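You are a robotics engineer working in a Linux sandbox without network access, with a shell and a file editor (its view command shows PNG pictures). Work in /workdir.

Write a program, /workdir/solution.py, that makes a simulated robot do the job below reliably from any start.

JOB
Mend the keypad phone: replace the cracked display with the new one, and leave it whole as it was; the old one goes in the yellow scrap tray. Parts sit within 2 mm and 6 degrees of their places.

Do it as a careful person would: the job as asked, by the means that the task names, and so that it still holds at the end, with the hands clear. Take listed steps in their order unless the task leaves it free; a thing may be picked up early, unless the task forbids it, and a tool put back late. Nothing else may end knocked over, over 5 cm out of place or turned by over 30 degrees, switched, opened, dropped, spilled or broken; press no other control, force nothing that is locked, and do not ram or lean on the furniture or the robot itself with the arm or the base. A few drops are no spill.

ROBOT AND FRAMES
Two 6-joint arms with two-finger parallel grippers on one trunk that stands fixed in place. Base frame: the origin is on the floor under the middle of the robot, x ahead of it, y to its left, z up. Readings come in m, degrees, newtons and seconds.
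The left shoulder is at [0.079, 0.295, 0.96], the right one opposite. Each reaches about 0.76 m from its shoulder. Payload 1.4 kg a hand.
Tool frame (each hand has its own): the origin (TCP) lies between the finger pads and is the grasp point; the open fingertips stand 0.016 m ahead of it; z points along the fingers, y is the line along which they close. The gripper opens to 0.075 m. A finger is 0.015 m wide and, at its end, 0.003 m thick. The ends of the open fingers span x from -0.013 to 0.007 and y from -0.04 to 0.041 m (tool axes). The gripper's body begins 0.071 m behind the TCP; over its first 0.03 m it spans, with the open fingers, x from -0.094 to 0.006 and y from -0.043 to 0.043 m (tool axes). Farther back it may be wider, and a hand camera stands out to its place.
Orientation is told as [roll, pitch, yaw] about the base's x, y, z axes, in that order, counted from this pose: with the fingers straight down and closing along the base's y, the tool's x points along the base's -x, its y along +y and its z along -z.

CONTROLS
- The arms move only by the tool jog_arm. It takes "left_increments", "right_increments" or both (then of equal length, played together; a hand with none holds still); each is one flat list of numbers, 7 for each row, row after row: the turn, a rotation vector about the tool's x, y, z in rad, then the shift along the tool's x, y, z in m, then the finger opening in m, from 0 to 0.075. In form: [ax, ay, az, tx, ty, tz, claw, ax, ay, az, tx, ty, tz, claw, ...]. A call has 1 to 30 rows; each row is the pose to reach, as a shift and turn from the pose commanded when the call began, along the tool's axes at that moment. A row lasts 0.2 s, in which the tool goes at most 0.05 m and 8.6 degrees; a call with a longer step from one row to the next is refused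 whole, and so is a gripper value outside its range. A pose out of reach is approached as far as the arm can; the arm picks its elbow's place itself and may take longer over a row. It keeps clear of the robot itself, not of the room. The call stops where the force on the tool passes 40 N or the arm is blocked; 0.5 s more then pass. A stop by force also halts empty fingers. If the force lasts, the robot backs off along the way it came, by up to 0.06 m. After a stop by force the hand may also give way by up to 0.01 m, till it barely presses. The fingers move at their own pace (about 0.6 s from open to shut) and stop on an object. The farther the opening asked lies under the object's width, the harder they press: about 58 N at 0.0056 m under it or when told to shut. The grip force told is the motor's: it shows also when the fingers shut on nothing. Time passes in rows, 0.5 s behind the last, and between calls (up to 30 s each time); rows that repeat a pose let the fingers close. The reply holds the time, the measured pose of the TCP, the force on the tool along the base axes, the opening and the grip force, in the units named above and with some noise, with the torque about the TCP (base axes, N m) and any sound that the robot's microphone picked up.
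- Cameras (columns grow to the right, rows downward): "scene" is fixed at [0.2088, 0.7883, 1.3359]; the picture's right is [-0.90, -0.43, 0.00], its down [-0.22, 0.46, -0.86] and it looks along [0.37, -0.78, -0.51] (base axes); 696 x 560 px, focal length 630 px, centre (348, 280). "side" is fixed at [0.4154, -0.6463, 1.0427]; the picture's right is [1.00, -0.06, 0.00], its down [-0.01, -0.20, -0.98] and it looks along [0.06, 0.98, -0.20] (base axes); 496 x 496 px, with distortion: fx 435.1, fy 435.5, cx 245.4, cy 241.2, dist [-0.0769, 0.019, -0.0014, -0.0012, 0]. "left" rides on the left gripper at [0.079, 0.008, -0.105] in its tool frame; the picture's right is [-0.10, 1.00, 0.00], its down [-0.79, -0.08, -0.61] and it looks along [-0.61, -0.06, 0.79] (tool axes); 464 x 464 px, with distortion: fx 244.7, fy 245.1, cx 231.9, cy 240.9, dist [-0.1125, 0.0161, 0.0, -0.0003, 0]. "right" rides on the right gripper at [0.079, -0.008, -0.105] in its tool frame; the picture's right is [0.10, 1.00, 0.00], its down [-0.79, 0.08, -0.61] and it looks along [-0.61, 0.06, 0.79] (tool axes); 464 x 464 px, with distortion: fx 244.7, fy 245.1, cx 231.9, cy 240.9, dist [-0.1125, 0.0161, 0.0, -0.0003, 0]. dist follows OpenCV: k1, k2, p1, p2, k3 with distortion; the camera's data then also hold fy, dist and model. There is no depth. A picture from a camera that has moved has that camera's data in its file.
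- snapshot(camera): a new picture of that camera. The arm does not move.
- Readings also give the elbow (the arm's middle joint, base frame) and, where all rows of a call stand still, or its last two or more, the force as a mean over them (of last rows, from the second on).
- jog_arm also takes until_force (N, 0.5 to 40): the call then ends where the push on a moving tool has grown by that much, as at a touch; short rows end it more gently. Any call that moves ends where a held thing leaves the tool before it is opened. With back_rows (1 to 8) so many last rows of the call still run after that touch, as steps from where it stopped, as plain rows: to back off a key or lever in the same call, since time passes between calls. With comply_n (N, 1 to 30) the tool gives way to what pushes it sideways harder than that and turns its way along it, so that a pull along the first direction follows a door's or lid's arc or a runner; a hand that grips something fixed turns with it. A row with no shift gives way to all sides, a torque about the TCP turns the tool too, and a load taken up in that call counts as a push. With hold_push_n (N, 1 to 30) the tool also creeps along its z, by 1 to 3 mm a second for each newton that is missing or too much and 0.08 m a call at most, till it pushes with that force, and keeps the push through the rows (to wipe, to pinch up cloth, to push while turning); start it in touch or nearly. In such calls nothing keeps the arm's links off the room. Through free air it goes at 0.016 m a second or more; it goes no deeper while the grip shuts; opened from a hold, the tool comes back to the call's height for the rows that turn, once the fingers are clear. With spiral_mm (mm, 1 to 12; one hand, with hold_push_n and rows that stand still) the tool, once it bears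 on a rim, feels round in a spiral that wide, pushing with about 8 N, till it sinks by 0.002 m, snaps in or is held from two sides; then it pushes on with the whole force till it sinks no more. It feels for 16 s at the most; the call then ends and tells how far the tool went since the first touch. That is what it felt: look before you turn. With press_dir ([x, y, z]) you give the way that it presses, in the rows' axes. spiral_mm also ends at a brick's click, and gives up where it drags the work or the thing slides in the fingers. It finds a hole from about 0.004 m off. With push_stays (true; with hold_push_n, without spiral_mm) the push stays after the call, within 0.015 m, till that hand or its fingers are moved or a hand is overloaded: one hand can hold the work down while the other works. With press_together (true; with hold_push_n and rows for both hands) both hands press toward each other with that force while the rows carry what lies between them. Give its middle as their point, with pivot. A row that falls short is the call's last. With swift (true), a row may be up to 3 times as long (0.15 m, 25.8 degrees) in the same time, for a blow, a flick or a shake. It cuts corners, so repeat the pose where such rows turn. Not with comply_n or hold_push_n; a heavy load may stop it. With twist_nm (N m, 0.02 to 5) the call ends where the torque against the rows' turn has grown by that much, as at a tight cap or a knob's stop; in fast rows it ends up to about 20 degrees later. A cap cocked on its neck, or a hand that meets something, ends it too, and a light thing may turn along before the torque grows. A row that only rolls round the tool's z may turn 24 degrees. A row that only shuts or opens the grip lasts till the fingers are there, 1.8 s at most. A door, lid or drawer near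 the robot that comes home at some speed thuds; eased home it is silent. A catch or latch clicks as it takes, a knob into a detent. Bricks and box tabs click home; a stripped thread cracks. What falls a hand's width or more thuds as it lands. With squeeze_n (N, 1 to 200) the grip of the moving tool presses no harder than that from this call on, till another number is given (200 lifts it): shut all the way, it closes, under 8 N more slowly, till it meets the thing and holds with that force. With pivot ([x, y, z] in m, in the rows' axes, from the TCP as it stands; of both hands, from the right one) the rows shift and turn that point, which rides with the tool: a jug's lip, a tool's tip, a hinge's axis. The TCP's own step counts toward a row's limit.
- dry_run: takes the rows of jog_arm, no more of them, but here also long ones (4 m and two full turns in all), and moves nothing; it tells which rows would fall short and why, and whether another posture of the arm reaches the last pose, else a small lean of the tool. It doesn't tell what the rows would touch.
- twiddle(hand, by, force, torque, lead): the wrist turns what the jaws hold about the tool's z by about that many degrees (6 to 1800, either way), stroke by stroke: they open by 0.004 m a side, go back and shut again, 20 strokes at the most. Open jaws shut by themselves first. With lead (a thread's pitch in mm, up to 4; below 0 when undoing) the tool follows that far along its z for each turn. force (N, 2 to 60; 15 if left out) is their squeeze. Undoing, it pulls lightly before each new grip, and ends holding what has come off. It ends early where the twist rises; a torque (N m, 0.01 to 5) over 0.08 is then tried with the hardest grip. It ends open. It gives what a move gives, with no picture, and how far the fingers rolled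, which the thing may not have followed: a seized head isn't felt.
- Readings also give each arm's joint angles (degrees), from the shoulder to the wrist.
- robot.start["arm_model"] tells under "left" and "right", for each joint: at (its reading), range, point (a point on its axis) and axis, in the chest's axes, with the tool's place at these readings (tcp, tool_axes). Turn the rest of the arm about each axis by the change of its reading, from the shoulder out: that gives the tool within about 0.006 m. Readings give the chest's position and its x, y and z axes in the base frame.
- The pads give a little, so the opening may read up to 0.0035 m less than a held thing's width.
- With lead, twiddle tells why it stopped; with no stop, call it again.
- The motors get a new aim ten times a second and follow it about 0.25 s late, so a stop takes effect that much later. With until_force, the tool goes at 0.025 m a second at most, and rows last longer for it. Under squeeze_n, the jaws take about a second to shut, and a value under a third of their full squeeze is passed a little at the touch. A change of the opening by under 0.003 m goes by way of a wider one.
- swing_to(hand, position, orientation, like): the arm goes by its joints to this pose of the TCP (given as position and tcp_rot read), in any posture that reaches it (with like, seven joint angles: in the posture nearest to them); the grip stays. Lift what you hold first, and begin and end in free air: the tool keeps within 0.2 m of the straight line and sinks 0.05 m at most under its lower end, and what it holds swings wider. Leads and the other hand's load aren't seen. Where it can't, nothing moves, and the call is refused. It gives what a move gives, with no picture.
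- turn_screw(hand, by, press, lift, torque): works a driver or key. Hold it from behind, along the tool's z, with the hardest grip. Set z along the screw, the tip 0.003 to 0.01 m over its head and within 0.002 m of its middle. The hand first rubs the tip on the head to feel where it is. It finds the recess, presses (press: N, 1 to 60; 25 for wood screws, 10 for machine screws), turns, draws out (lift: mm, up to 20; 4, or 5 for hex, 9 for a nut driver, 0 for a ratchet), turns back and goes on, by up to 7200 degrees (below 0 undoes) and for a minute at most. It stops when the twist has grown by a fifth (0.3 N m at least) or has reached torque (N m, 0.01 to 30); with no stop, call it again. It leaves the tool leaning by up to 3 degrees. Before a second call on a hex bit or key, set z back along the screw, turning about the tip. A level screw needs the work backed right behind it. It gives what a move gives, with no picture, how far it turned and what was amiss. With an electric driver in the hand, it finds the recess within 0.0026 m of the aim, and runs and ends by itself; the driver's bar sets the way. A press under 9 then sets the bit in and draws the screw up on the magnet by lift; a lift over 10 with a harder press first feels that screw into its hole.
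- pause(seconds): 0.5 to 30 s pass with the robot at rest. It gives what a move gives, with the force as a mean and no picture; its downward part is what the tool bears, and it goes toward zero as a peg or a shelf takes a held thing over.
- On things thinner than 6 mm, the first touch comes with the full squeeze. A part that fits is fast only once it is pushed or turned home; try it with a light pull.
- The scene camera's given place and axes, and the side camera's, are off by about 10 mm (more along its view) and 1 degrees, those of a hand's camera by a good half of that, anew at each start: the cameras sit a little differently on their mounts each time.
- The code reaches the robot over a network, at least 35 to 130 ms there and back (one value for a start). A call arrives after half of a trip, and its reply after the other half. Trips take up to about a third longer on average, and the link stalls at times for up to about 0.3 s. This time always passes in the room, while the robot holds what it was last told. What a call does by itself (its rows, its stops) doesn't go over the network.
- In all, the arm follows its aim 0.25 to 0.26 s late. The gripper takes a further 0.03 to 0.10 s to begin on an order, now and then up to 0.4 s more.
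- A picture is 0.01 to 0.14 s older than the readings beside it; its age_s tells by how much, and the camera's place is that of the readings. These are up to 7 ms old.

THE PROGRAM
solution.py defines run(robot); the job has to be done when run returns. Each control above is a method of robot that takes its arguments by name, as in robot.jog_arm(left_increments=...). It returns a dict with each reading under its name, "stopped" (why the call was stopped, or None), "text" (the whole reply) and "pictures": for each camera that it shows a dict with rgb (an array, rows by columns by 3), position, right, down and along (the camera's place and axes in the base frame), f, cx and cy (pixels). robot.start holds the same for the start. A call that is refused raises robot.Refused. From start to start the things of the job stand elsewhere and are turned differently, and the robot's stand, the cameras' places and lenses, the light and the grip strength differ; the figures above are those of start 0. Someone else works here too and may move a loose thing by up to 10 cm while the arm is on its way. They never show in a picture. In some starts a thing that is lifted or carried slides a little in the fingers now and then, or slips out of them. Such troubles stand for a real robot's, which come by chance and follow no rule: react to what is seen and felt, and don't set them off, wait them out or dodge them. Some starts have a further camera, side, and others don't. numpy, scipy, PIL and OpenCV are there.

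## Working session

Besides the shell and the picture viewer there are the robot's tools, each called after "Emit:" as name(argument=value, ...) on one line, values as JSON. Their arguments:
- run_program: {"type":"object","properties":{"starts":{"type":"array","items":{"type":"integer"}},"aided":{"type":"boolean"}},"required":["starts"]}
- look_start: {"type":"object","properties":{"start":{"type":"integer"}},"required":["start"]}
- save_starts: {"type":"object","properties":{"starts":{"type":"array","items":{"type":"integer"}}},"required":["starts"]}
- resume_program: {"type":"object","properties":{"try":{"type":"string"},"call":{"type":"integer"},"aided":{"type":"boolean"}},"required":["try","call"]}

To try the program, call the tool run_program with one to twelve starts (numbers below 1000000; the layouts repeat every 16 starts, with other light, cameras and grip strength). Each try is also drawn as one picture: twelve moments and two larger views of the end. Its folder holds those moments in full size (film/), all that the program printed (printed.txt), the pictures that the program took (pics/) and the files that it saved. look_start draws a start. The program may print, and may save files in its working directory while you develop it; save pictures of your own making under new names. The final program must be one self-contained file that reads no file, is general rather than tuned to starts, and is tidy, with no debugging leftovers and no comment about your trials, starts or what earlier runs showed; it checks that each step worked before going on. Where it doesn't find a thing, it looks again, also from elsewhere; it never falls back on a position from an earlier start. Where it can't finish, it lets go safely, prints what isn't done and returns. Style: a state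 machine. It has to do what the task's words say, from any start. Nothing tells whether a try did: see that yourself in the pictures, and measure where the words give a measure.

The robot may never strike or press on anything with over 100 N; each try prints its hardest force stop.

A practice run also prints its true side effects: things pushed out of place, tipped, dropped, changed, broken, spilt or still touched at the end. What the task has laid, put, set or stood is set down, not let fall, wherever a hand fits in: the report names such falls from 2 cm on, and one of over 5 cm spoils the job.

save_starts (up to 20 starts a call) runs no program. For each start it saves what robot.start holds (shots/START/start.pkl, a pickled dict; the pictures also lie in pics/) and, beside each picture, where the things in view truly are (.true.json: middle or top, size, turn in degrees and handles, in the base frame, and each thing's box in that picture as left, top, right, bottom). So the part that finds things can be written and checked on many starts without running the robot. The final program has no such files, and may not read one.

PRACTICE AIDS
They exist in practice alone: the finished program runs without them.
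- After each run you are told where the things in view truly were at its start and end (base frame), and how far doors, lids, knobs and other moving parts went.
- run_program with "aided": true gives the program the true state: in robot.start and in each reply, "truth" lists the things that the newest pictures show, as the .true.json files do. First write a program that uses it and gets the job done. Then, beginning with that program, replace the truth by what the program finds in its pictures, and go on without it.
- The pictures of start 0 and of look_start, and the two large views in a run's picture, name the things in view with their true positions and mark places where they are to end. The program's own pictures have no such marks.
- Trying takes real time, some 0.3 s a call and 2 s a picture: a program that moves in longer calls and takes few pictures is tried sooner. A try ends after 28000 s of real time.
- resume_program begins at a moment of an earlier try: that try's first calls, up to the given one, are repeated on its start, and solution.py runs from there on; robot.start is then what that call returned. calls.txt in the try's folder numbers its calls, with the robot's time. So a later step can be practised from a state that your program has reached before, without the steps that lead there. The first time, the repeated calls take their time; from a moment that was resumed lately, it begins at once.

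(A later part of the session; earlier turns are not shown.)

```bash
cd /workdir && sed -n 1,420p dev/sol.py
```

```text
"""Mend the keypad phone: swap its cracked display for the new one.

The cover and the display frame (with the keypad on it) are parked on the ribbed mat, the cracked
display goes into the scrap tray, and the new display, the frame and the cover are snapped in.

Lengths are in mm, angles in degrees, and heights count from the bench. A pose is a 4x4 matrix.
A hand's pose is that of the point between its fingertips, unturned when the fingers point down.
"""
from collections import namedtuple
from functools import lru_cache
from itertools import chain, islice, product

import cv2
import numpy as np
from numpy.linalg import inv, norm
from scipy.spatial.transform import Rotation

BENCH = 740.0  # nominal height above the floor; each close look measures it anew


# ---------------------------------------------------------------- poses

def rotation(vector):
    return cv2.Rodrigues(np.radians(np.asarray(vector, float)))[0]


def rigid(turn, place):
    result = np.eye(4)
    result[:3, :3], result[:3, 3] = turn, place
    return result


def pose(x=0.0, y=0.0, z=0.0, yaw=0.0, pitch=0.0, roll=0.0):
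    return rigid(rotation([0, 0, yaw]) @ rotation([0, pitch, 0]) @ rotation([roll, 0, 0]), (x, y, z))


def twist(vector):
    """The pose of a shift (first three numbers) and a rotation vector (last three)."""
    return rigid(rotation(vector[3:]), vector[:3])


def untwist(frame):
    return np.r_[frame[:3, 3], np.degrees(Rotation.from_matrix(frame[:3, :3]).as_rotvec())]


def apply(frame, points):
    return np.asarray(points, float) @ frame[:3, :3].T + frame[:3, 3]


def line(start, goal, stride, least=1):
    """Poses from start to goal, at most stride and 5 degrees apart."""
    step = untwist(inv(start) @ goal)
    count = int(max(least, np.ceil(norm(step[:3]) / stride), np.ceil(norm(step[3:]) / 5)))
    return [start @ twist(step * (i + 1) / count) for i in range(count)]


def yaw_of(frame):
    return np.degrees(np.arctan2(frame[1, 0], frame[0, 0]))


def levelled(frame):
    return pose(*frame[:3, 3], yaw_of(frame))


def heights(*levels):
    return [pose(z=level) for level in levels]


def raised(frame, height):
    return pose(z=height) @ frame


def apart(one, other):
    """Level distance between two poses."""
    return norm(one[:2, 3] - other[:2, 3])


def from_base(position):
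    return 1000 * np.asarray(position, float) - (0, 0, BENCH)


# ---------------------------------------------------------------- what the things look like

# Weights on red, green and blue that grow across an edge, going into the thing.
LIGHT, DARK, RED, GREEN, YELLOW, SLATE = range(6)
COLOURS = np.array([[1 / 3, 1 / 3, 1 / 3], [-1 / 3, -1 / 3, -1 / 3], [1, -.5, -.5],
                    [-.75, 1, -.25], [.5, .5, -1], [-2.05, -.05, 1.95]], np.float32)
UNSEEN = np.nan


def rectangle(x0, x1, y0, y1, radius=0.0):
    """A closed line, counter-clockwise. With a radius, every fourth piece is a straight side."""
    if not radius:
        return [(x0, y0), (x1, y0), (x1, y1), (x0, y1), (x0, y0)]
    centres = rectangle(x0 + radius, x1 - radius, y0 + radius, y1 - radius)[1:]
    points = [(x + radius * np.cos(a), y + radius * np.sin(a)) for k, (x, y) in enumerate(centres)
              for a in np.linspace(k - 1, k, 4) * np.pi / 2]
    return points[-1:] + points


def circle(x, y, radius):
    return [(x + radius * np.cos(a), y + radius * np.sin(a)) for a in np.linspace(0, 2 * np.pi, 13)]


def box(length, width, top, x=0.0, y=0.0, foot=0.0):
    """The ranges of x, y and z."""
    return np.array([(x - length / 2, x + length / 2), (y - width / 2, y + width / 2), (foot, top)])


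def grid(length, width, step=5.0):
    """Points all over a level rectangle about the origin."""
    xs, ys = (np.linspace(-side / 2, side / 2, int(side / step) + 2) for side in (length, width))
    return np.array(list(product(xs, ys, [0])))


def edge(corners, top, colour, foot=None, step=3.0, margin=1.5, without=()):
    """Points along a line with the thing on its left: x, y, top, foot, tangent and colour.

    Where the wall under the line faces the camera, the edge shows at the foot of that wall."""
    rows = []
    for k, (a, b) in enumerate(zip(np.array(corners, float), np.array(corners[1:], float))):
        length = norm(b - a)
        count = 0 if k in without else max(1, int((length - 2 * margin) / step) + 1)
        for along in np.linspace(margin, length - margin, count) if count != 1 else [length / 2]:
            rows.append([*(a + (b - a) * along / length), top, top if foot is None else foot,
                         *((b - a) / length), 0, colour])
    return np.reshape(rows, (-1, 8))


class Shape:
    """The edges of a thing, its bounding box, the boxes it is built of, and those that may hide its edges."""

    def __init__(self, edges, size, boxes=None, blinds=(), contrast=.7, check=lambda view, frame: True):
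        self.edges = np.vstack(edges)
        self.size = np.array(size, float)
        self.boxes = boxes or [box(*size)]
        self.blinds = blinds
        self.contrast = contrast  # the least share of its edges in view that stand out against any ground
        self.check = check  # tells it from things with the same edges
        self.radius = norm(self.edges[:, :2], axis=1).max()
        self.corners = np.array(list(product((-.5, .5), (-.5, .5), (0, 1)))) * self.size

    def outline(self, eye):
        """Places, tangents and colours of the edge points that show from eye."""
        x, y, top, foot, dx, dy = self.edges.T[:6]
        facing = (eye[0] - x) * dy - (eye[1] - y) * dx > np.where(np.isnan(foot), .1 * (eye[2] - top), 0)
        points = np.c_[x, y, np.where(facing, foot, top)]
        shown = ~np.isnan(points[:, 2])
        for blind in self.blinds:
            with np.errstate(all='ignore'):
                cuts = (blind - points[..., None]) / (eye - points)[..., None]
            enter, leave = cuts.min(2).max(1), cuts.max(2).min(1)
            shown &= ~((leave > enter) & (enter > 0))
        return points[shown], self.edges[shown, 4:7], self.edges[shown, 7].astype(int)

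    def rests(self):
        """The ways a fallen thing may lie: flat at some height, or with one side propped up."""
        propped = [pose(z=4 + rise / 2, **{turn: sign * np.degrees(np.arcsin(rise / side))})
                   for rise in (12, 23, 32) for turn, side in zip(('pitch', 'roll'), self.size) for sign in (1, -1)]
        return heights(0, 13, 35, 24) + propped

    def distance(self, point):
        """Level distance of a point, given in the thing's frame, from the bounding box."""
        return norm(np.maximum(np.abs(point[:2]) - self.size[:2] / 2, 0))


def vice_edges():
    x0, x1, side, tab, reach = -92.0, 91.3, 45.0, 11.6, 66.7
    edges = [edge([(tab + 3, -side), (x1, -side), (x1, side), (tab + 3, side)], 9.25, SLATE, UNSEEN, 4, 3),
             edge([(-tab - 3, side), (x0, side), (x0, 12)], 9.25, SLATE, UNSEEN, 4, 3),
             edge([(x0, -12), (x0, -side), (-tab - 3, -side)], 9.25, SLATE, UNSEEN, 4, 3),
             edge([(-58.3, 20.5), (-58.3, -20.5)], 30.5, RED),
             edge(rectangle(-44, 3, -22.3, 22.3), 35, GREEN, without=(1, 3))]
    for sign in (1, -1):
        corners = sign * np.array([(tab, side + 4), (tab, reach), (-tab, reach), (-tab, side + 4)])
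        edges += [edge(corners, 5.15, SLATE, UNSEEN), edge(circle(0, sign * 57.15, 4.85), 8.0, LIGHT)]
    return edges


def cover_edges(base=0.0):
    return [edge(rectangle(-55.6, 56.0, -23.95, 23.95, 7.45), base + 7.8, RED, base + .3, 4, without=(12,)),
            edge(rectangle(12.65, 43.2, -16.65, 16.65)[::-1], base + 9, RED, margin=2),
            edge(rectangle(-43.0, -.5, -16.7, 16.7)[::-1], base + 9, RED, margin=2, without=(2,))]


def frame_edges():
    edges = [edge(rectangle(14.1, 42.5, -15.3, 15.3)[::-1], 5, LIGHT, margin=2),
             edge(rectangle(6, 50.7, -20.3, 20.3), 5, LIGHT, margin=2, without=(3,)),
             edge([(-49.9, 11), (-49.9, -11)], 1, LIGHT)]
    for row, column in product(range(6), (-1, 0, 1)):
        x, y = 7 * row - 39.5, 11 * column
        if row == 4 and column:
            key = rectangle(x - 3.2, x + 3.2, y - 5.15, y + 5.15)
            edges.append(edge(key, 8, GREEN if column > 0 else RED, step=2))
        else:
            outer = np.flatnonzero([column < 0, row == 5, column > 0, row == 0])
            edges.append(edge(rectangle(x - 2.8, x + 2.8, y - 4.8, y + 4.8), 8, LIGHT, None, 5, 2.2, outer))
    return edges


def display_edges():
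    body = [(-17.75, -11), (-17.75, -17.15), (18.55, -17.15), (18.55, 17.15), (-17.75, 17.15), (-17.75, 11)]
    return [edge(body, 4, LIGHT, step=2),
            edge(rectangle(-11.65, 16.5, -15.35, 15.35), 4, DARK, step=2),
            edge(rectangle(-17.75, -13.65, -8.7, 8.7), 4, YELLOW, step=2, without=(3,))]


def mat_edges(length, width):
    return [edge(rectangle(-length / 2, length / 2, -width / 2, width / 2), 2, GREEN, 0, length / 25, 7)]


def tray_edges():
    """A label may cover the middle of a long wall."""
    pieces = [([(-42, -60), (42, -60)], 0, 3.5), ([(50, -53), (50, -39)], 0, 1.5),
              ([(50, -39), (50, 39)], UNSEEN, 4), ([(50, 39), (50, 53)], 0, 1.5)]
    return [edge(sign * np.array(ends), 28, YELLOW, foot, step) for ends, foot, step in pieces for sign in (1, -1)]


def is_cracked(view, frame):
    """Cracks make a bright pattern on the glass of a display, while a glare on whole glass is smooth."""
    points = grid(20, 17, 1.5) + (2, 1.5, 4)
    x, y, grey = *points.T[:2], view.colours(frame, points).mean(1)
    smooth = np.c_[np.ones_like(x), x, y, x * x, x * y, y * y]
    return np.median(np.abs(grey - smooth @ np.linalg.lstsq(smooth, grey, rcond=None)[0])) > 8


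def is_whole(view, frame):
    return not is_cracked(view, frame)


def is_blank(view, frame):
    """The back of a display is plain white."""
    weakest = view.colours(frame, grid(28, 26, 2) + (0, 0, 4)).min(1)
    white = np.median(weakest)
    return white > 160 and np.mean(np.abs(weakest - white) < .12 * white) > .85


Rib = namedtuple('Rib', 'y length width top')
RIBS = Rib(-70.3, 35.4, 27.6, 14), Rib(5.2, 83, 25.8, 14), Rib(78.3, 84, 28.2, 18)
VICE_BOXES = [box(184, 90, 9), box(24, 134, 7), box(144, 50, 31), box(112, 45, 35), box(28, 18, 30, -86)]
VICE_BLINDS = [box(106, 42, 34, foot=10), box(13, 50, 29, -65.5, foot=10), box(13, 50, 29, 65.5, foot=10),
               box(14, 18, 30, -93, foot=12), box(176, 88, 7, -2)]
TRAY_BOXES = [box(100, 120, 4), box(6, 120, 28, 47), box(6, 120, 28, -47),
              box(100, 6, 28, 0, 57), box(100, 6, 28, 0, -57)]
VICE = Shape(vice_edges(), (200, 134, 43), VICE_BOXES, VICE_BLINDS)
CLOSED_PHONE = Shape(vice_edges() + cover_edges(33), VICE.size, VICE_BOXES, VICE_BLINDS, contrast=.6)
RIBBED_MAT = Shape(mat_edges(190, 230)
                   + [edge(rectangle(-r.length / 2, r.length / 2, r.y - r.width / 2, r.y + r.width / 2),
                           r.top, LIGHT, step=4) for r in RIBS], (190, 230, 18),
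                   [box(190, 230, 2)] + [box(r.length, r.width, r.top, 0, r.y) for r in RIBS], contrast=.6)
SPARES_MAT = Shape(mat_edges(90, 90), (90, 90, 14), [box(90, 90, 2), box(27, 27, 14)], contrast=.8)
TRAY = Shape(tray_edges(), (100, 120, 28), TRAY_BOXES, contrast=.82)
COVER = Shape(cover_edges(), (112, 48, 9))
FRAME = Shape(frame_edges(), (100, 40, 8))
OLD_DISPLAY = Shape(display_edges(), (36, 34, 4), contrast=.6, check=is_cracked)
NEW_DISPLAY = Shape(display_edges(), (36, 34, 4), contrast=.6, check=is_whole)
DISPLAY_BACK = Shape([edge(rectangle(-18.15, 18.15, -17.15, 17.15), 4, LIGHT, step=1.5)], (36, 34, 4), check=is_blank)

# The outline of one finger: along the hand's x, outward from the pad, and up from the fingertip.
FINGER = np.array([(-11.2, 13.2, 54.05), (-9.23, 5.71, 30.93), (-6.12, 2.84, .29), (-6.12, 0, .29),
                   (7.29, 0, 1.43), (34.95, 0, 41.92)])
FINGER_ROOT = np.array([(62.7, 0, 82.4), (-12.6, 45, 71.0)])


def fingers(opening):
    rows = []
    for sign in (1, -1):
        corners = (FINGER + (0, opening / 2, 0)) * (1, sign, 1)
        for a, b, count in zip(corners, corners[1:], (12, 12, 1, 6, 14)):
            for along in np.linspace(.12, .88, count) if count > 1 else (.45, .55):
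                point = a + (b - a) * along
                rows.append([*point, point[2], *(sign * (b - a) / norm(b - a)), DARK])
    return Shape([rows], (0, 0, 0), contrast=.6)


# ---------------------------------------------------------------- finding things in pictures

Sighting = namedtuple('Sighting', 'pose matched shown even')  # even: no side of the thing is missing
FLAT = heights(0)


def camera_pose(picture):
    u, _, vt = np.linalg.svd(np.transpose([picture['right'], picture['down'], picture['along']]))
    return rigid(u @ vt, from_base(picture['position']))


def white_balance(picture):
    """Gains that bring the bench and the walls to an even grey."""
    pixels = np.asarray(picture['rgb'], np.float32)[:280].reshape(-1, 3)
    total = pixels.sum(1) + 1
    pale = (total > np.median(total)) & (np.abs(pixels / total[:, None] - 1 / 3).max(1) < .09)
    return 190 / np.median(pixels[pale], 0)


class View:
    """One picture, the pose of its camera, and a mask of what is in the way."""

    def __init__(self, picture, gains):
        self.rgb = np.asarray(picture['rgb'], np.float32) * gains.astype(np.float32)
        self.focal = np.array([picture['f'], picture.get('fy', picture['f'])], float)
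        self.centre = np.array([picture['cx'], picture['cy']], float) - .5
        self.distortion = np.array(picture.get('dist', np.zeros(5)), float)
        self.pose = camera_pose(picture)
        self.mask = np.zeros(self.rgb.shape[:2], np.uint8)

    def project(self, frame, points):
        """Pixels of points given in a frame; those far outside the view land outside the picture."""
        points = apply(inv(self.pose) @ frame, points)
        depth = np.maximum(points[..., 2], norm(points[..., :2], axis=-1) / 2 + 1e-6)
        x, y = points[..., 0] / depth, points[..., 1] / depth
        k1, k2, p1, p2, k3 = self.distortion
        r = x * x + y * y
        gain = 1 + r * (k1 + r * (k2 + r * k3))
        bent = np.stack([x * gain + 2 * p1 * x * y + p2 * (r + 2 * x * x),
                         y * gain + 2 * p2 * x * y + p1 * (r + 2 * y * y)], -1)
        return bent * self.focal + self.centre

    @staticmethod
    def sample(image, pixels, outside=None):
        pixels = pixels.astype(np.float32)
        border = cv2.BORDER_REPLICATE if outside is None else cv2.BORDER_CONSTANT
        return cv2.remap(image, pixels[..., 0], pixels[..., 1], cv2.INTER_LINEAR, None, border, outside or 0)

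    def colours(self, frame, points):
        return self.sample(self.rgb, self.project(frame, points)[None])[0]

    def faces(self, frame):
        """Whether the top of a thing shows; seen edge-on, any shape would fit any line."""
        eye = (inv(frame) @ self.pose)[:3, 3]
        return eye[2] > .25 * norm(eye)

    def masked(self, outlines, border):
        """The mask with these polygons of pixels added, each widened by border."""
        added = np.zeros_like(self.mask)
        for pixels in outlines:
            cv2.fillPoly(added, [np.round(pixels).astype(np.int32)], 255)
        return self.mask | cv2.dilate(added, np.ones((2 * border + 1,) * 2, np.uint8))

    def without(self, things):
        corners = [self.project(thing.pose, thing.shape.corners).astype(np.float32) for thing in things]
        return self.masked([cv2.convexHull(pixels)[:, 0] for pixels in corners], 3)

    def patches(self, colour, height, least, most):
        """Poses at the middles of the patches of a colour whose area, at that height, fits."""
        cell, origin = 4.0, np.array([100.0, -600.0])
        places = np.stack(np.meshgrid(np.arange(180), np.arange(340)), -1) * cell + origin
        pixels = self.project(pose(z=height), np.dstack([places, np.zeros(places.shape[:2])]))
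        rgb = self.sample(self.rgb, pixels, 0)
        strong = rgb @ COLOURS[colour] > {RED: .45, GREEN: .25, YELLOW: .6}[colour] * (rgb.mean(2) + 20)
        if colour == RED:
            strong &= rgb[..., 1] < .62 * rgb[..., 0]
        strong = cv2.morphologyEx(strong.astype(np.uint8), cv2.MORPH_CLOSE, np.ones((5, 5), np.uint8))
        _, _, stats, middles = cv2.connectedComponentsWithStats(strong)
        areas = stats[:, cv2.CC_STAT_AREA] * cell ** 2
        return [pose(*(middles[k] * cell + origin)) for k in np.argsort(-areas)
                if k and least < areas[k] < most][:4]

    def search(self, shape, guess, rest, reach, turn, mask):
        """The likeliest poses within reach and turn of guess, for a thing that has the pose rest on its plane."""
        eye = (inv(guess) @ self.pose)[:3, 3]
        cell = 1.6 * norm(eye) / self.focal[0]
        shifts, rim = int(reach / cell) + 1, int(shape.radius / cell) + 2
        axis = cell * np.arange(-shifts - rim, shifts + rim + 1)
        soft = cv2.GaussianBlur(self.rgb, (0, 0), .8)

        @lru_cache(None)
        def slopes(level, colour):
            pixels = self.project(guess, np.stack(np.meshgrid(axis, axis, [level * cell]), -1)[:, :, 0])
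            down, across = np.gradient(cv2.GaussianBlur(self.sample(soft, pixels) @ COLOURS[colour], (0, 0), .7))
            return (across - 1j * down) * (self.sample(mask, pixels, 255) == 0)

        span, found = 2 * shifts + 1, []
        turns = int(np.ceil(np.radians(turn) * shape.radius / (2 * cell)))
        for yaw in np.linspace(-turn, turn, 2 * turns + 1):
            turned = pose(yaw=yaw) @ rest
            points, tangents, colours = shape.outline(apply(inv(turned), eye))
            points, tangents = apply(turned, points), tangents @ turned[:3, :3].T
            tangents -= (eye - points) * (tangents[:, 2] / (eye - points)[:, 2])[:, None]
            inward = np.exp(1j * np.arctan2(tangents[:, 0], -tangents[:, 1])).astype(np.complex64)
            cells = np.round(points / cell).astype(int) + (rim, rim, 0)
            score = np.zeros((span, span), np.float32)
            for k in range(0, len(points), len(points) // 120 + 1):
                column, row, level = cells[k]
                slope = slopes(level, colours[k])[row:row + span, column:column + span]
                score += np.clip((slope * inward[k]).real, -4, 10)
            row, column = np.unravel_index(score.argmax(), score.shape)
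            found.append((score.max(), guess @ pose((column - shifts) * cell, (row - shifts) * cell) @ turned))
        best = []
        for _, frame in sorted(found, key=lambda item: -item[0]):
            if all(np.abs(apply(frame - other, shape.corners)).max() > 4 * cell for other in best):
                best.append(frame)
            if len(best) == 3:
                break
        return best

    def match(self, shape, frame, span, mask):
        """For each edge point in view: its place, side, normal and pixel, and the picture's edge within span."""
        points, tangents, colours = shape.outline((inv(frame) @ self.pose)[:3, 3])
        pixels = self.project(frame, points)
        shown = self.sample(mask, pixels[None], 255)[0] == 0
        shown &= ((pixels > 3) & (pixels < np.array(mask.shape[::-1]) - 4)).all(1)
        points, tangents, pixels, colours = points[shown], tangents[shown], pixels[shown], colours[shown]
        sides = np.round(np.arctan2(tangents[:, 1], tangents[:, 0]) * 2 / np.pi) % 4
        along = self.project(frame, points + .1 * tangents) - pixels
        along /= norm(along, axis=1, keepdims=True) + 1e-12
        normals = along[:, ::-1] * (1, -1)
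        if not len(points):
            return points, sides, normals, pixels, np.zeros(0)
        steps = np.arange(-span - 1, span + 1.01, .5)
        across = pixels[:, None] + normals[:, None] * steps[:, None]
        rgb = sum(self.sample(self.rgb, across + side * along[:, None]) for side in (-1.5, 0, 1.5)) / 3
        profile = (rgb * COLOURS[colours][:, None]).sum(-1)
        slope, middles = (profile[:, 3:] - profile[:, :-3]) / 1.5, steps[3:] - .75
        peaks = (slope[:, 1:-1] >= slope[:, :-2]) & (slope[:, 1:-1] >= slope[:, 2:]) & (slope[:, 1:-1] > 2.5)
        best = 1 + (peaks * slope[:, 1:-1] * np.exp(-.5 * (middles[1:-1] / span) ** 2)).argmax(1)
        before, peak, after = (slope[np.arange(len(best)), best + k] for k in (-1, 0, 1))
        offsets = middles[best] + .25 * (before - after) / np.minimum(before - 2 * peak + after, -1e-6)
        return points, sides, normals, pixels, np.where(peaks.any(1), offsets, np.inf)

    def fit(self, shape, guess, slack, mask):
```

```bash
cd /workdir && sed -n 420,830p dev/sol.py
```

```text
    def fit(self, shape, guess, slack, mask):
        """Draw the shape onto the picture's edges; slack tells how far each of its six freedoms may go."""
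        change, weight = np.zeros(6), 1 / np.square(slack)
        for span in (5, 4, 3, 2, 2):
            points, _, normals, pixels, offsets = self.match(shape, guess @ twist(change), span, mask)
            hit = np.isfinite(offsets)
            points, normals = points[hit], normals[hit]
            wanted = (pixels[hit] * normals).sum(1) + offsets[hit]
            for _ in range(3):
                errors = np.array([(self.project(guess @ twist(change + step), points) * normals).sum(1) - wanted
                                   for step in .01 * np.eye(7, 6, -1)])
                slopes = (errors[1:] - errors[0]) / .01
                trusted = slopes / (1 + (errors[0] / max(.6, span / 5)) ** 2)
                change -= np.linalg.solve(trusted @ slopes.T + np.diag(weight), trusted @ errors[0] + weight * change)
        _, sides, _, _, offsets = self.match(shape, guess @ twist(change), 2, mask)
        hit = np.abs(offsets) < .8
        even = all(side.size < 8 or side.mean() > .3 for side in (hit[sides == k] for k in range(4)))
        return Sighting(guess @ twist(change), int(hit.sum()), hit.size, even)

    def locate(self, shape, guess, slack, reach, turn, rests=FLAT, mask=None, allow=None, share=.2, sure=.85):
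        """The pose of the shape near guess, or None where not even that share of its edges is found.

        The search goes from rest to rest, and ends once the share sure of the edges in view fits."""
        mask = self.mask if mask is None else mask
        searches = (self.search(shape, guess, rest, reach, turn, mask) for rest in rests)

        def sightings(starts):
            return [s for s in (self.fit(shape, start, slack, mask) for start in starts)
                    if s.even and s.matched > max(shape.contrast * s.shown, share * len(shape.edges))
                    and self.faces(s.pose) and (allow is None or allow(s.pose))]

        good = []
        for found in map(sightings, chain([[guess]], searches)):
            end_for_end = sightings(s.pose @ pose(yaw=180) for s in found) if turn == 180 else []
            good = sorted(good + found + end_for_end, key=lambda s: s.shown - 3 * s.matched)
            if good and good[0].matched > sure * good[0].shown:
                break
        return good[0].pose if good else None


# ---------------------------------------------------------------- the robot

TOOL = rigid(np.diag([-1, 1, -1]), (0, 0, 15))  # the TCP in the frame of the fingertips
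JOINTS = [0, 1, 3, 4, 5, 6]  # the readings that belong to real joints
UPRIGHT = np.array([0, 1, 1, 1, 0, 0], bool)  # the joints that move the hand in the arm's plane
FRICTION = np.array([.22, .6, .35, .4, .35, .35])  # by how much a moving joint trails its aim
STIFFNESS = np.array([1.4, 1.4, 1.4, .17, .17, .17])  # N m for each degree that it trails

# A stretched arm sags and shakes, and a leaning hand brings its camera down to the bench.
Margin = namedtuple('Margin', 'elbow spare lean')  # least bend, least way to a joint's stop, most lean
MOST_ROLL = 58  # the hand is slim at its sides
MARGINS = AMPLE, FAIR, BARE = Margin(52, 8, 33), Margin(44, 5, 36), Margin(36, 3, 38)


class Setback(Exception):
    """A move did not go as meant."""


class Link:
    """Passes calls to the robot and counts the catches that snap shut, less those that pop open."""

    def __init__(self, robot):
        self.robot, self.catches = robot, 0
        self.gains = {name: white_balance(picture) for name, picture in robot.start['pictures'].items()}

    def call(self, name, **arguments):
        reply = getattr(self.robot, name)(**arguments)
        for text in reply['text'].splitlines():
            if text.startswith('heard'):
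                self.catches += text.count('snap') - text.count('pop')
        return reply

    def picture(self, camera):
        return self.call('snapshot', camera=camera)['pictures'][camera]


class Arm:
    """Kinematics, from the arm model that the robot tells."""

    def __init__(self, start, side):
        model = start['arm_model'][side]
        chest = rigid(np.transpose(start['chest axes']), from_base(start['chest position']))
        self.zero = np.array(model['at'], float)[JOINTS]
        self.limits = np.array(model['range'], float)[JOINTS].T
        self.points = apply(chest, 1000 * np.array(model['point'])[JOINTS])
        self.axes = np.array(model['axis'])[JOINTS] @ chest[:3, :3].T
        self.axes /= norm(self.axes, axis=1, keepdims=True)
        tip = chest @ rigid(np.transpose(model['tool_axes']), 1000 * np.array(model['tcp'])) @ inv(TOOL)
        self.tip = twist(untwist(tip))

    def forward(self, joints):
        """The hand's pose, and its motion for one degree of each joint."""
        frame, points, axes = np.eye(4), [], []
        for point, axis, angle in zip(self.points, self.axes, joints - self.zero):
            points.append(apply(frame, point))
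            axes.append(frame[:3, :3] @ axis)
            turn = rotation(axis * angle)
            frame = frame @ rigid(turn, point - turn @ point)
        frame = frame @ self.tip
        return frame, np.c_[np.radians(np.cross(axes, frame[:3, 3] - points)), axes].T

    def inverse(self, goal, joints):
        """The joint angles for a pose, or None where it is out of reach, as when the elbow comes straight."""
        scale = np.array([1, 1, 1, 5, 5, 5])
        for _ in range(30):
            frame, motion = self.forward(joints)
            error = scale * untwist(rigid(goal[:3, :3] @ frame[:3, :3].T, (goal - frame)[:3, 3]))
            if norm(error) < .005:
                return joints
            if joints[2] < 12:
                break
            motion = motion * scale[:, None]
            step = np.linalg.solve(motion.T @ motion + .02 * np.eye(6), motion.T @ error)
            joints = np.clip(joints + step * min(1, 20 / np.abs(step).max()), *self.limits)
        return None


class Hand:
    """One arm with its gripper and camera. Its readings are corrected by what the camera sees."""

    def __init__(self, link, side):
        self.link, self.side = link, side
        start = link.robot.start
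        self.arm = Arm(start, side)
        self.home = pose(270, 370 if side == 'left' else -320, 200)
        self.lean, self.rise = np.eye(3), 0.0  # corrections; the lean turns with the arm about its shoulder
        self.read(start)
        self.aim, self.opening, self.holding = self.reading, 75.0, None
        view = View(start['pictures'][side], link.gains[side])
        self.nominal_mount = inv(self.reading) @ view.pose
        slack = (10, 10, 10, .6, .6, .6)
        tips = view.locate(fingers(self.width), self.reading, slack, 24, 0, heights(*range(-24, 25, 8)), sure=1)
        self.mount = self.nominal_mount if tips is None else inv(tips) @ view.pose

    def read(self, reply):
        self.angles = reply[self.side + '_joint angles']
        self.width = 1000 * reply[self.side + '_width']
        turn = Rotation.from_euler('xyz', reply[self.side + '_tcp_rot'], degrees=True).as_matrix()
        self.reading = rigid(turn, from_base(reply[self.side + '_position'])) @ pose(z=-TOOL[2, 3])

    def bearing(self, frame):
        """The turn about the vertical with which the arm points at a pose."""
        x, y = frame[:2, 3] - self.arm.points[0, :2]
        return rotation([0, 0, np.degrees(np.arctan2(y, x))])

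    def corrected(self, frame, lean, rise):
        bearing = self.bearing(frame)
        return rigid(bearing @ lean @ bearing.T @ frame[:3, :3], frame[:3, 3] + (0, 0, rise))

    @property
    def pose(self):
        return self.corrected(self.reading, self.lean, self.rise)

    @property
    def joints(self):
        near = np.array(self.angles, float)[JOINTS]
        exact = self.arm.inverse(self.reading, near)
        return near if exact is None else exact

    def solve(self, goal, near):
        return self.arm.inverse(self.corrected(goal, self.lean.T, -self.rise), near)

    def reaches(self, goal, margin=AMPLE):
        pitch, roll = np.degrees(np.abs([np.arctan2(goal[2, 0], goal[2, 2]), np.arcsin(goal[2, 1])]))
        joints = self.solve(goal, self.arm.zero) if pitch < margin.lean and roll < MOST_ROLL else None
        return joints is not None and joints[2] > margin.elbow and np.abs(joints - self.arm.limits).min() > margin.spare

    def view(self, picture=None):
        picture = picture or self.link.picture(self.side)
        view = View(picture, self.link.gains[self.side])
        self.reading = view.pose @ inv(self.nominal_mount)
        view.pose = self.pose @ self.mount
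        finger = np.r_[FINGER, FINGER_ROOT] + (0, self.width / 2, 0)
        outlines = [view.project(self.pose, finger * (1, sign, 1)) for sign in (1, -1)]
        view.mask = view.masked(outlines, 1)
        view.mask[int(min(outline[-2, 1] for outline in outlines)):] = 255
        return view

    def level(self, view, seen):
        """Correct the hand's height and lean by a thing that lies flat on the bench; give its true pose."""
        relative, upward = inv(self.pose) @ seen, self.bearing(self.pose).T @ seen[:3, 2]
        self.lean = rotation(np.degrees(np.cross(upward, (0, 0, 1)))) @ self.lean
        self.rise -= (self.pose @ relative)[2, 3]
        view.pose = self.pose @ self.mount
        return levelled(self.pose @ relative)

    def anchor_aim(self):
        """Tell the arm to go where it stands, since a stop or a release may shift its aim unseen."""
        self.aim = self.reading
        turn = Rotation.from_matrix(self.aim[:3, :3]).as_euler('xyz', degrees=True)
        place = ((self.aim @ TOOL)[:3, 3] + (0, 0, BENCH)) / 1000
        try:
            self.read(self.link.call('swing_to', hand=self.side, position=place.tolist(),
                                     orientation=turn.tolist(), like=list(self.angles)))
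        except self.link.robot.Refused:
            pass

    def send(self, aims, **options):
        """Play these aims, one a row."""
        aims = [aim for start, goal in zip([self.aim] + aims, aims) for aim in line(start, goal, 35)]
        for first in range(0, len(aims), 30):
            rows, batch = [], aims[first:first + 30]
            for aim in batch:
                step = untwist(inv(self.aim @ TOOL) @ aim @ TOOL)
                rows += [*np.radians(step[3:]), *(step[:3] / 1000), self.opening / 1000]
            reply = self.link.call('jog_arm', **{self.side + '_increments': [float(v) for v in rows]}, **options)
            self.read(reply)
            self.aim = batch[-1]
            if reply['stopped']:
                self.anchor_aim()
                raise Setback(f'the arm stopped: {reply["stopped"]}')
            if self.holding and abs(self.width - self.holding.hold.width) > 3.5:
                raise Setback(f'the {self.holding.name} left the fingers')

    def follow(self, path, fine=False):
        """Go through these poses, each joint's aim leading by as much as friction holds it back.

        In a fine move the sideways joints get there early and are shaken free of their friction."""
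        joints = [self.joints]
        for goal in path:
            joints.append(self.solve(goal, joints[-1]))
            if joints[-1] is None:
                raise Setback('a pose is out of reach')
        joints, count = np.array(joints), len(path)
        aims = joints[1:] + FRICTION * np.clip(np.diff(joints, axis=0) * count / .25, -1, 1)
        if fine:
            rows = np.arange(1, count + 1)
            shake = (-1.0) ** rows * (1.7 - 1.3 * rows / count) * (rows < count)
            aims = np.where(UPRIGHT, aims, joints[np.minimum(2 * rows, count)] + np.outer(shake, FRICTION))
        self.send([self.arm.forward(aim)[0] for aim in aims])

    def move(self, goal, stride=12):
        self.follow(line(self.pose, goal, stride))

    def creep(self, goal):
        self.follow(line(self.pose, goal, max(1.5, norm((goal - self.pose)[:3, 3]) / 16), 7), fine=True)

    def nudge(self, shift):
        self.send(line(self.aim, pose(*shift) @ self.aim, 2, 2))

    def press(self, force, wiggle=0.0):
        """Push straight down with this force, and circle the aim by wiggle."""
        joints = self.joints
        torques = -force * np.degrees(self.arm.forward(joints)[1][2]) / 1000
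        aim = self.arm.forward(joints + torques / STIFFNESS)[0]
        circling = [pose(wiggle * np.cos(a), wiggle * np.sin(a)) @ aim for a in np.arange(8) * np.pi / 2]
        self.send(line(self.aim, aim, 4) + (circling + [aim] if wiggle else []))

    def relax(self):
        self.press(-.5)

    def touch_down(self):
        """Sink with a light push until something bears the hand, and rest there."""
        for _ in range(20):
            height = self.pose[2, 3]
            self.press(5)
            if self.pose[2, 3] > height - 1.5:
                break
        self.relax()

    def grip(self, opening, squeeze=None):
        self.opening = opening
        self.send([self.aim] * 2, **({'squeeze_n': squeeze} if squeeze else {}))

    def still_holds(self):
        """Shut the fingers again, since a stop may have halted them, and see whether they meet the part."""
        try:
            self.grip(self.opening)
        except Setback:
            return False
        return True


# ---------------------------------------------------------------- the things on the bench

class Fixture:
    """A thing that lies flat on the bench. It is spotted by a patch: colour, height and range of area."""

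    def __init__(self, name, shape, patch):
        self.name, self.shape, self.patch, self.pose = name, shape, patch, None

    def distance(self, frame):
        return self.shape.distance((inv(self.pose) @ frame)[:3, 3])


# A way to hold a part: where along it and how turned, the least, best and most height of the fingertips
# above its bottom, and the fingers' opening when they come, hold and leave, and as it is asked of them.
Hold = namedtuple('Hold', 'x turn least depth most coming width leaving asked')
COVER_HOLDS = Hold(0, 0, .8, 4.2, 6.3, 66, 47.2, 66, 35), Hold(-18, 0, -3, 4.5, 7, 15, 26.8, 15, 33)
FRAME_HOLDS = Hold(18, 0, 0, 3, 4, 53, 39.1, 53, 27), Hold(27, 0, -3, 1.5, 3.5, 14, 24.5, 14, 31)
CROSSWISE = Hold(0, 90, -3, 1.5, 3, 44, 35, 42, 23)
OLD_HOLDS = Hold(0, 0, -3, 1.7, 3, 42, 33, 39, 21), CROSSWISE
NEW_HOLDS = Hold(0, 0, .3, 2.1, 3.1, 42, 33, 39, 21), CROSSWISE


class Part:
    """A part of the phone. Its place is kept relative to the fixture or the hand that bears it.

    Only its first hold will do in the phone; the other, from within or crosswise, is for tight places."""

    def __init__(self, name, sides, holds, seat, squeeze, clear):
        self.name, self.sides, self.holds = name, sides, holds
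        self.shape, self.hold = sides[0], holds[0]
        self.seat = seat  # its pose in the vice
        self.squeeze = squeeze
        self.clear = clear  # the height above its seat from which on nothing touches it
        self.base, self.offset, self.fast = None, np.eye(4), False

    @property
    def pose(self):
        return self.base.pose @ self.offset

    def put(self, base, frame):
        self.base, self.offset, self.fast = base, inv(base.pose) @ frame, False

    def fasten(self, vice):
        self.base, self.offset, self.fast = vice, self.seat, True


def grip_pose(hold, tilt=0, turn=0):
    """The hand's pose in the part's frame, with the fingers tilted forward."""
    return pose(hold.x, 0, hold.depth + 6.7 * abs(np.sin(np.radians(tilt))), hold.turn + turn, -tilt)


# ---------------------------------------------------------------- the job

Step = namedtuple('Step', 'part fixture')
Choice = namedtuple('Choice', 'tilt hand grip')

HIGH, LOW = 63, 48  # heights of the fingertips on their way: over the phone, and elsewhere
TILTS = (0, 4, 8, 12, 16, 20, 24, 28, -10, -20, -30)
PUSHES = (6, 9, 12)  # rising forces with which a part is pushed home
MOST_TRIES = 14  # for each step
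NEAR = (6, 6, 4, 1.5, 1.5, 4)  # slack of a fit: a fixture seen from close by
FAR = (20, 20, 15, 3, 3, 6)  # a fixture seen from afar
LYING = (6, 6, 3, 2, 2, 6)  # a part that lies where it was put
PINCHED = (4, 4, 3, .7, .7, 4)  # such a part, when the fingers have just shut on it
FALLEN = (8, 8, 10, 12, 12, 8)  # a part that may lie anyhow
HELD = (4, 1, 3, 1, 5, 2)  # a part between the fingers
CLOSE_AREAS = [(8, 3, heights(0, 5, -5))]  # reach, turn and heights of the search for a fixture
WIDE_AREAS = [(35, 10, heights(0, 7, -7, 14, -14, 21, -21)), (120, 35, heights(0, 10, -10))]


class Job:
    """The state machine. Each state is a method that returns the next state, or None at the end."""

    def __init__(self, robot):
        self.link = Link(robot)
        self.hands = [Hand(self.link, 'left'), Hand(self.link, 'right')]
        self.hand = self.hands[0]
        self.vice = Fixture('phone', CLOSED_PHONE, (RED, 40, 1500, 11000))
        self.mat = Fixture('ribbed mat', RIBBED_MAT, (GREEN, 2, 12000, 60000))
        self.spares = Fixture('spares mat', SPARES_MAT, (GREEN, 2, 2500, 11000))
        self.tray = Fixture('scrap tray', TRAY, (YELLOW, 14, 3000, 24000))
        self.fixtures = [self.vice, self.mat, self.spares, self.tray]
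        self.cover = Part('cover', [COVER], COVER_HOLDS, pose(0, 0, 33), 45, 11)
        self.frame = Part('display frame', [FRAME], FRAME_HOLDS, pose(0, 0, 35), 35, 6)
        self.old = Part('cracked display', [OLD_DISPLAY, DISPLAY_BACK], OLD_HOLDS, pose(26, 0, 35), 25, 4)
        self.new = Part('new display', [NEW_DISPLAY, DISPLAY_BACK], NEW_HOLDS, pose(26, 0, 35), 25, 4)
        self.parts = [self.cover, self.frame, self.old, self.new]
        self.steps = [Step(self.cover, self.mat), Step(self.frame, self.mat), Step(self.old, self.tray),
                      Step(self.new, self.vice), Step(self.frame, self.vice), Step(self.cover, self.vice)]
        self.tries = 0
        self.misses = []  # the holds that failed on the part where it lies now
        self.grip = None  # the hand's planned pose in the frame of the part
        self.margins = MARGINS  # those that are good enough for putting the part down
        self.stopover = None  # a free place beside a fixture, where one grip cannot do the whole way

    def run(self):
        state = self.survey
        while state:
            try:
                state = state()
            except (Setback, self.link.robot.Refused) as setback:
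                print(f'Setback: {setback}.')
                self.tries += 1
                state = None if state == self.finish else self.recover if self.tries < MOST_TRIES else self.finish
        for step in self.steps:
            print(f'Not done: the {step.part.name} is not put in its place on the {step.fixture.name}.')

    @property
    def part(self):
        return self.steps[0].part

    # ---- seeing

    def placed_parts(self):
        return [part for part in self.parts if part.base]

    def loose_parts(self):
        """Those that lie about, other than the one in turn."""
        return [part for part in self.placed_parts() if part is not self.part and not part.fast]

    def extent(self):
        """The nearest and the farthest x of the things on the bench."""
        xs = [apply(fixture.pose, fixture.shape.corners)[:, 0] for fixture in self.fixtures]
        return np.min(xs), np.max(xs)

    def gap(self, points):
        """The least height of these points over the bench and all that is on it, save the part in turn."""
        gaps = [points[:, 2]]
        for thing in self.fixtures + [part for part in self.placed_parts() if part is not self.part]:
            x, y, z = apply(inv(thing.pose), points).T
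            gaps += [z[(x0 < x) & (x < x1) & (y0 < y) & (y < y1)] - top
                     for (x0, x1), (y0, y1), (_, top) in thing.shape.boxes]
        return np.concatenate(gaps).min()

    def nearest_fixture(self, frame):
        return min(self.fixtures, key=lambda fixture: fixture.distance(frame))

    def spot(self, view, fixture):
```

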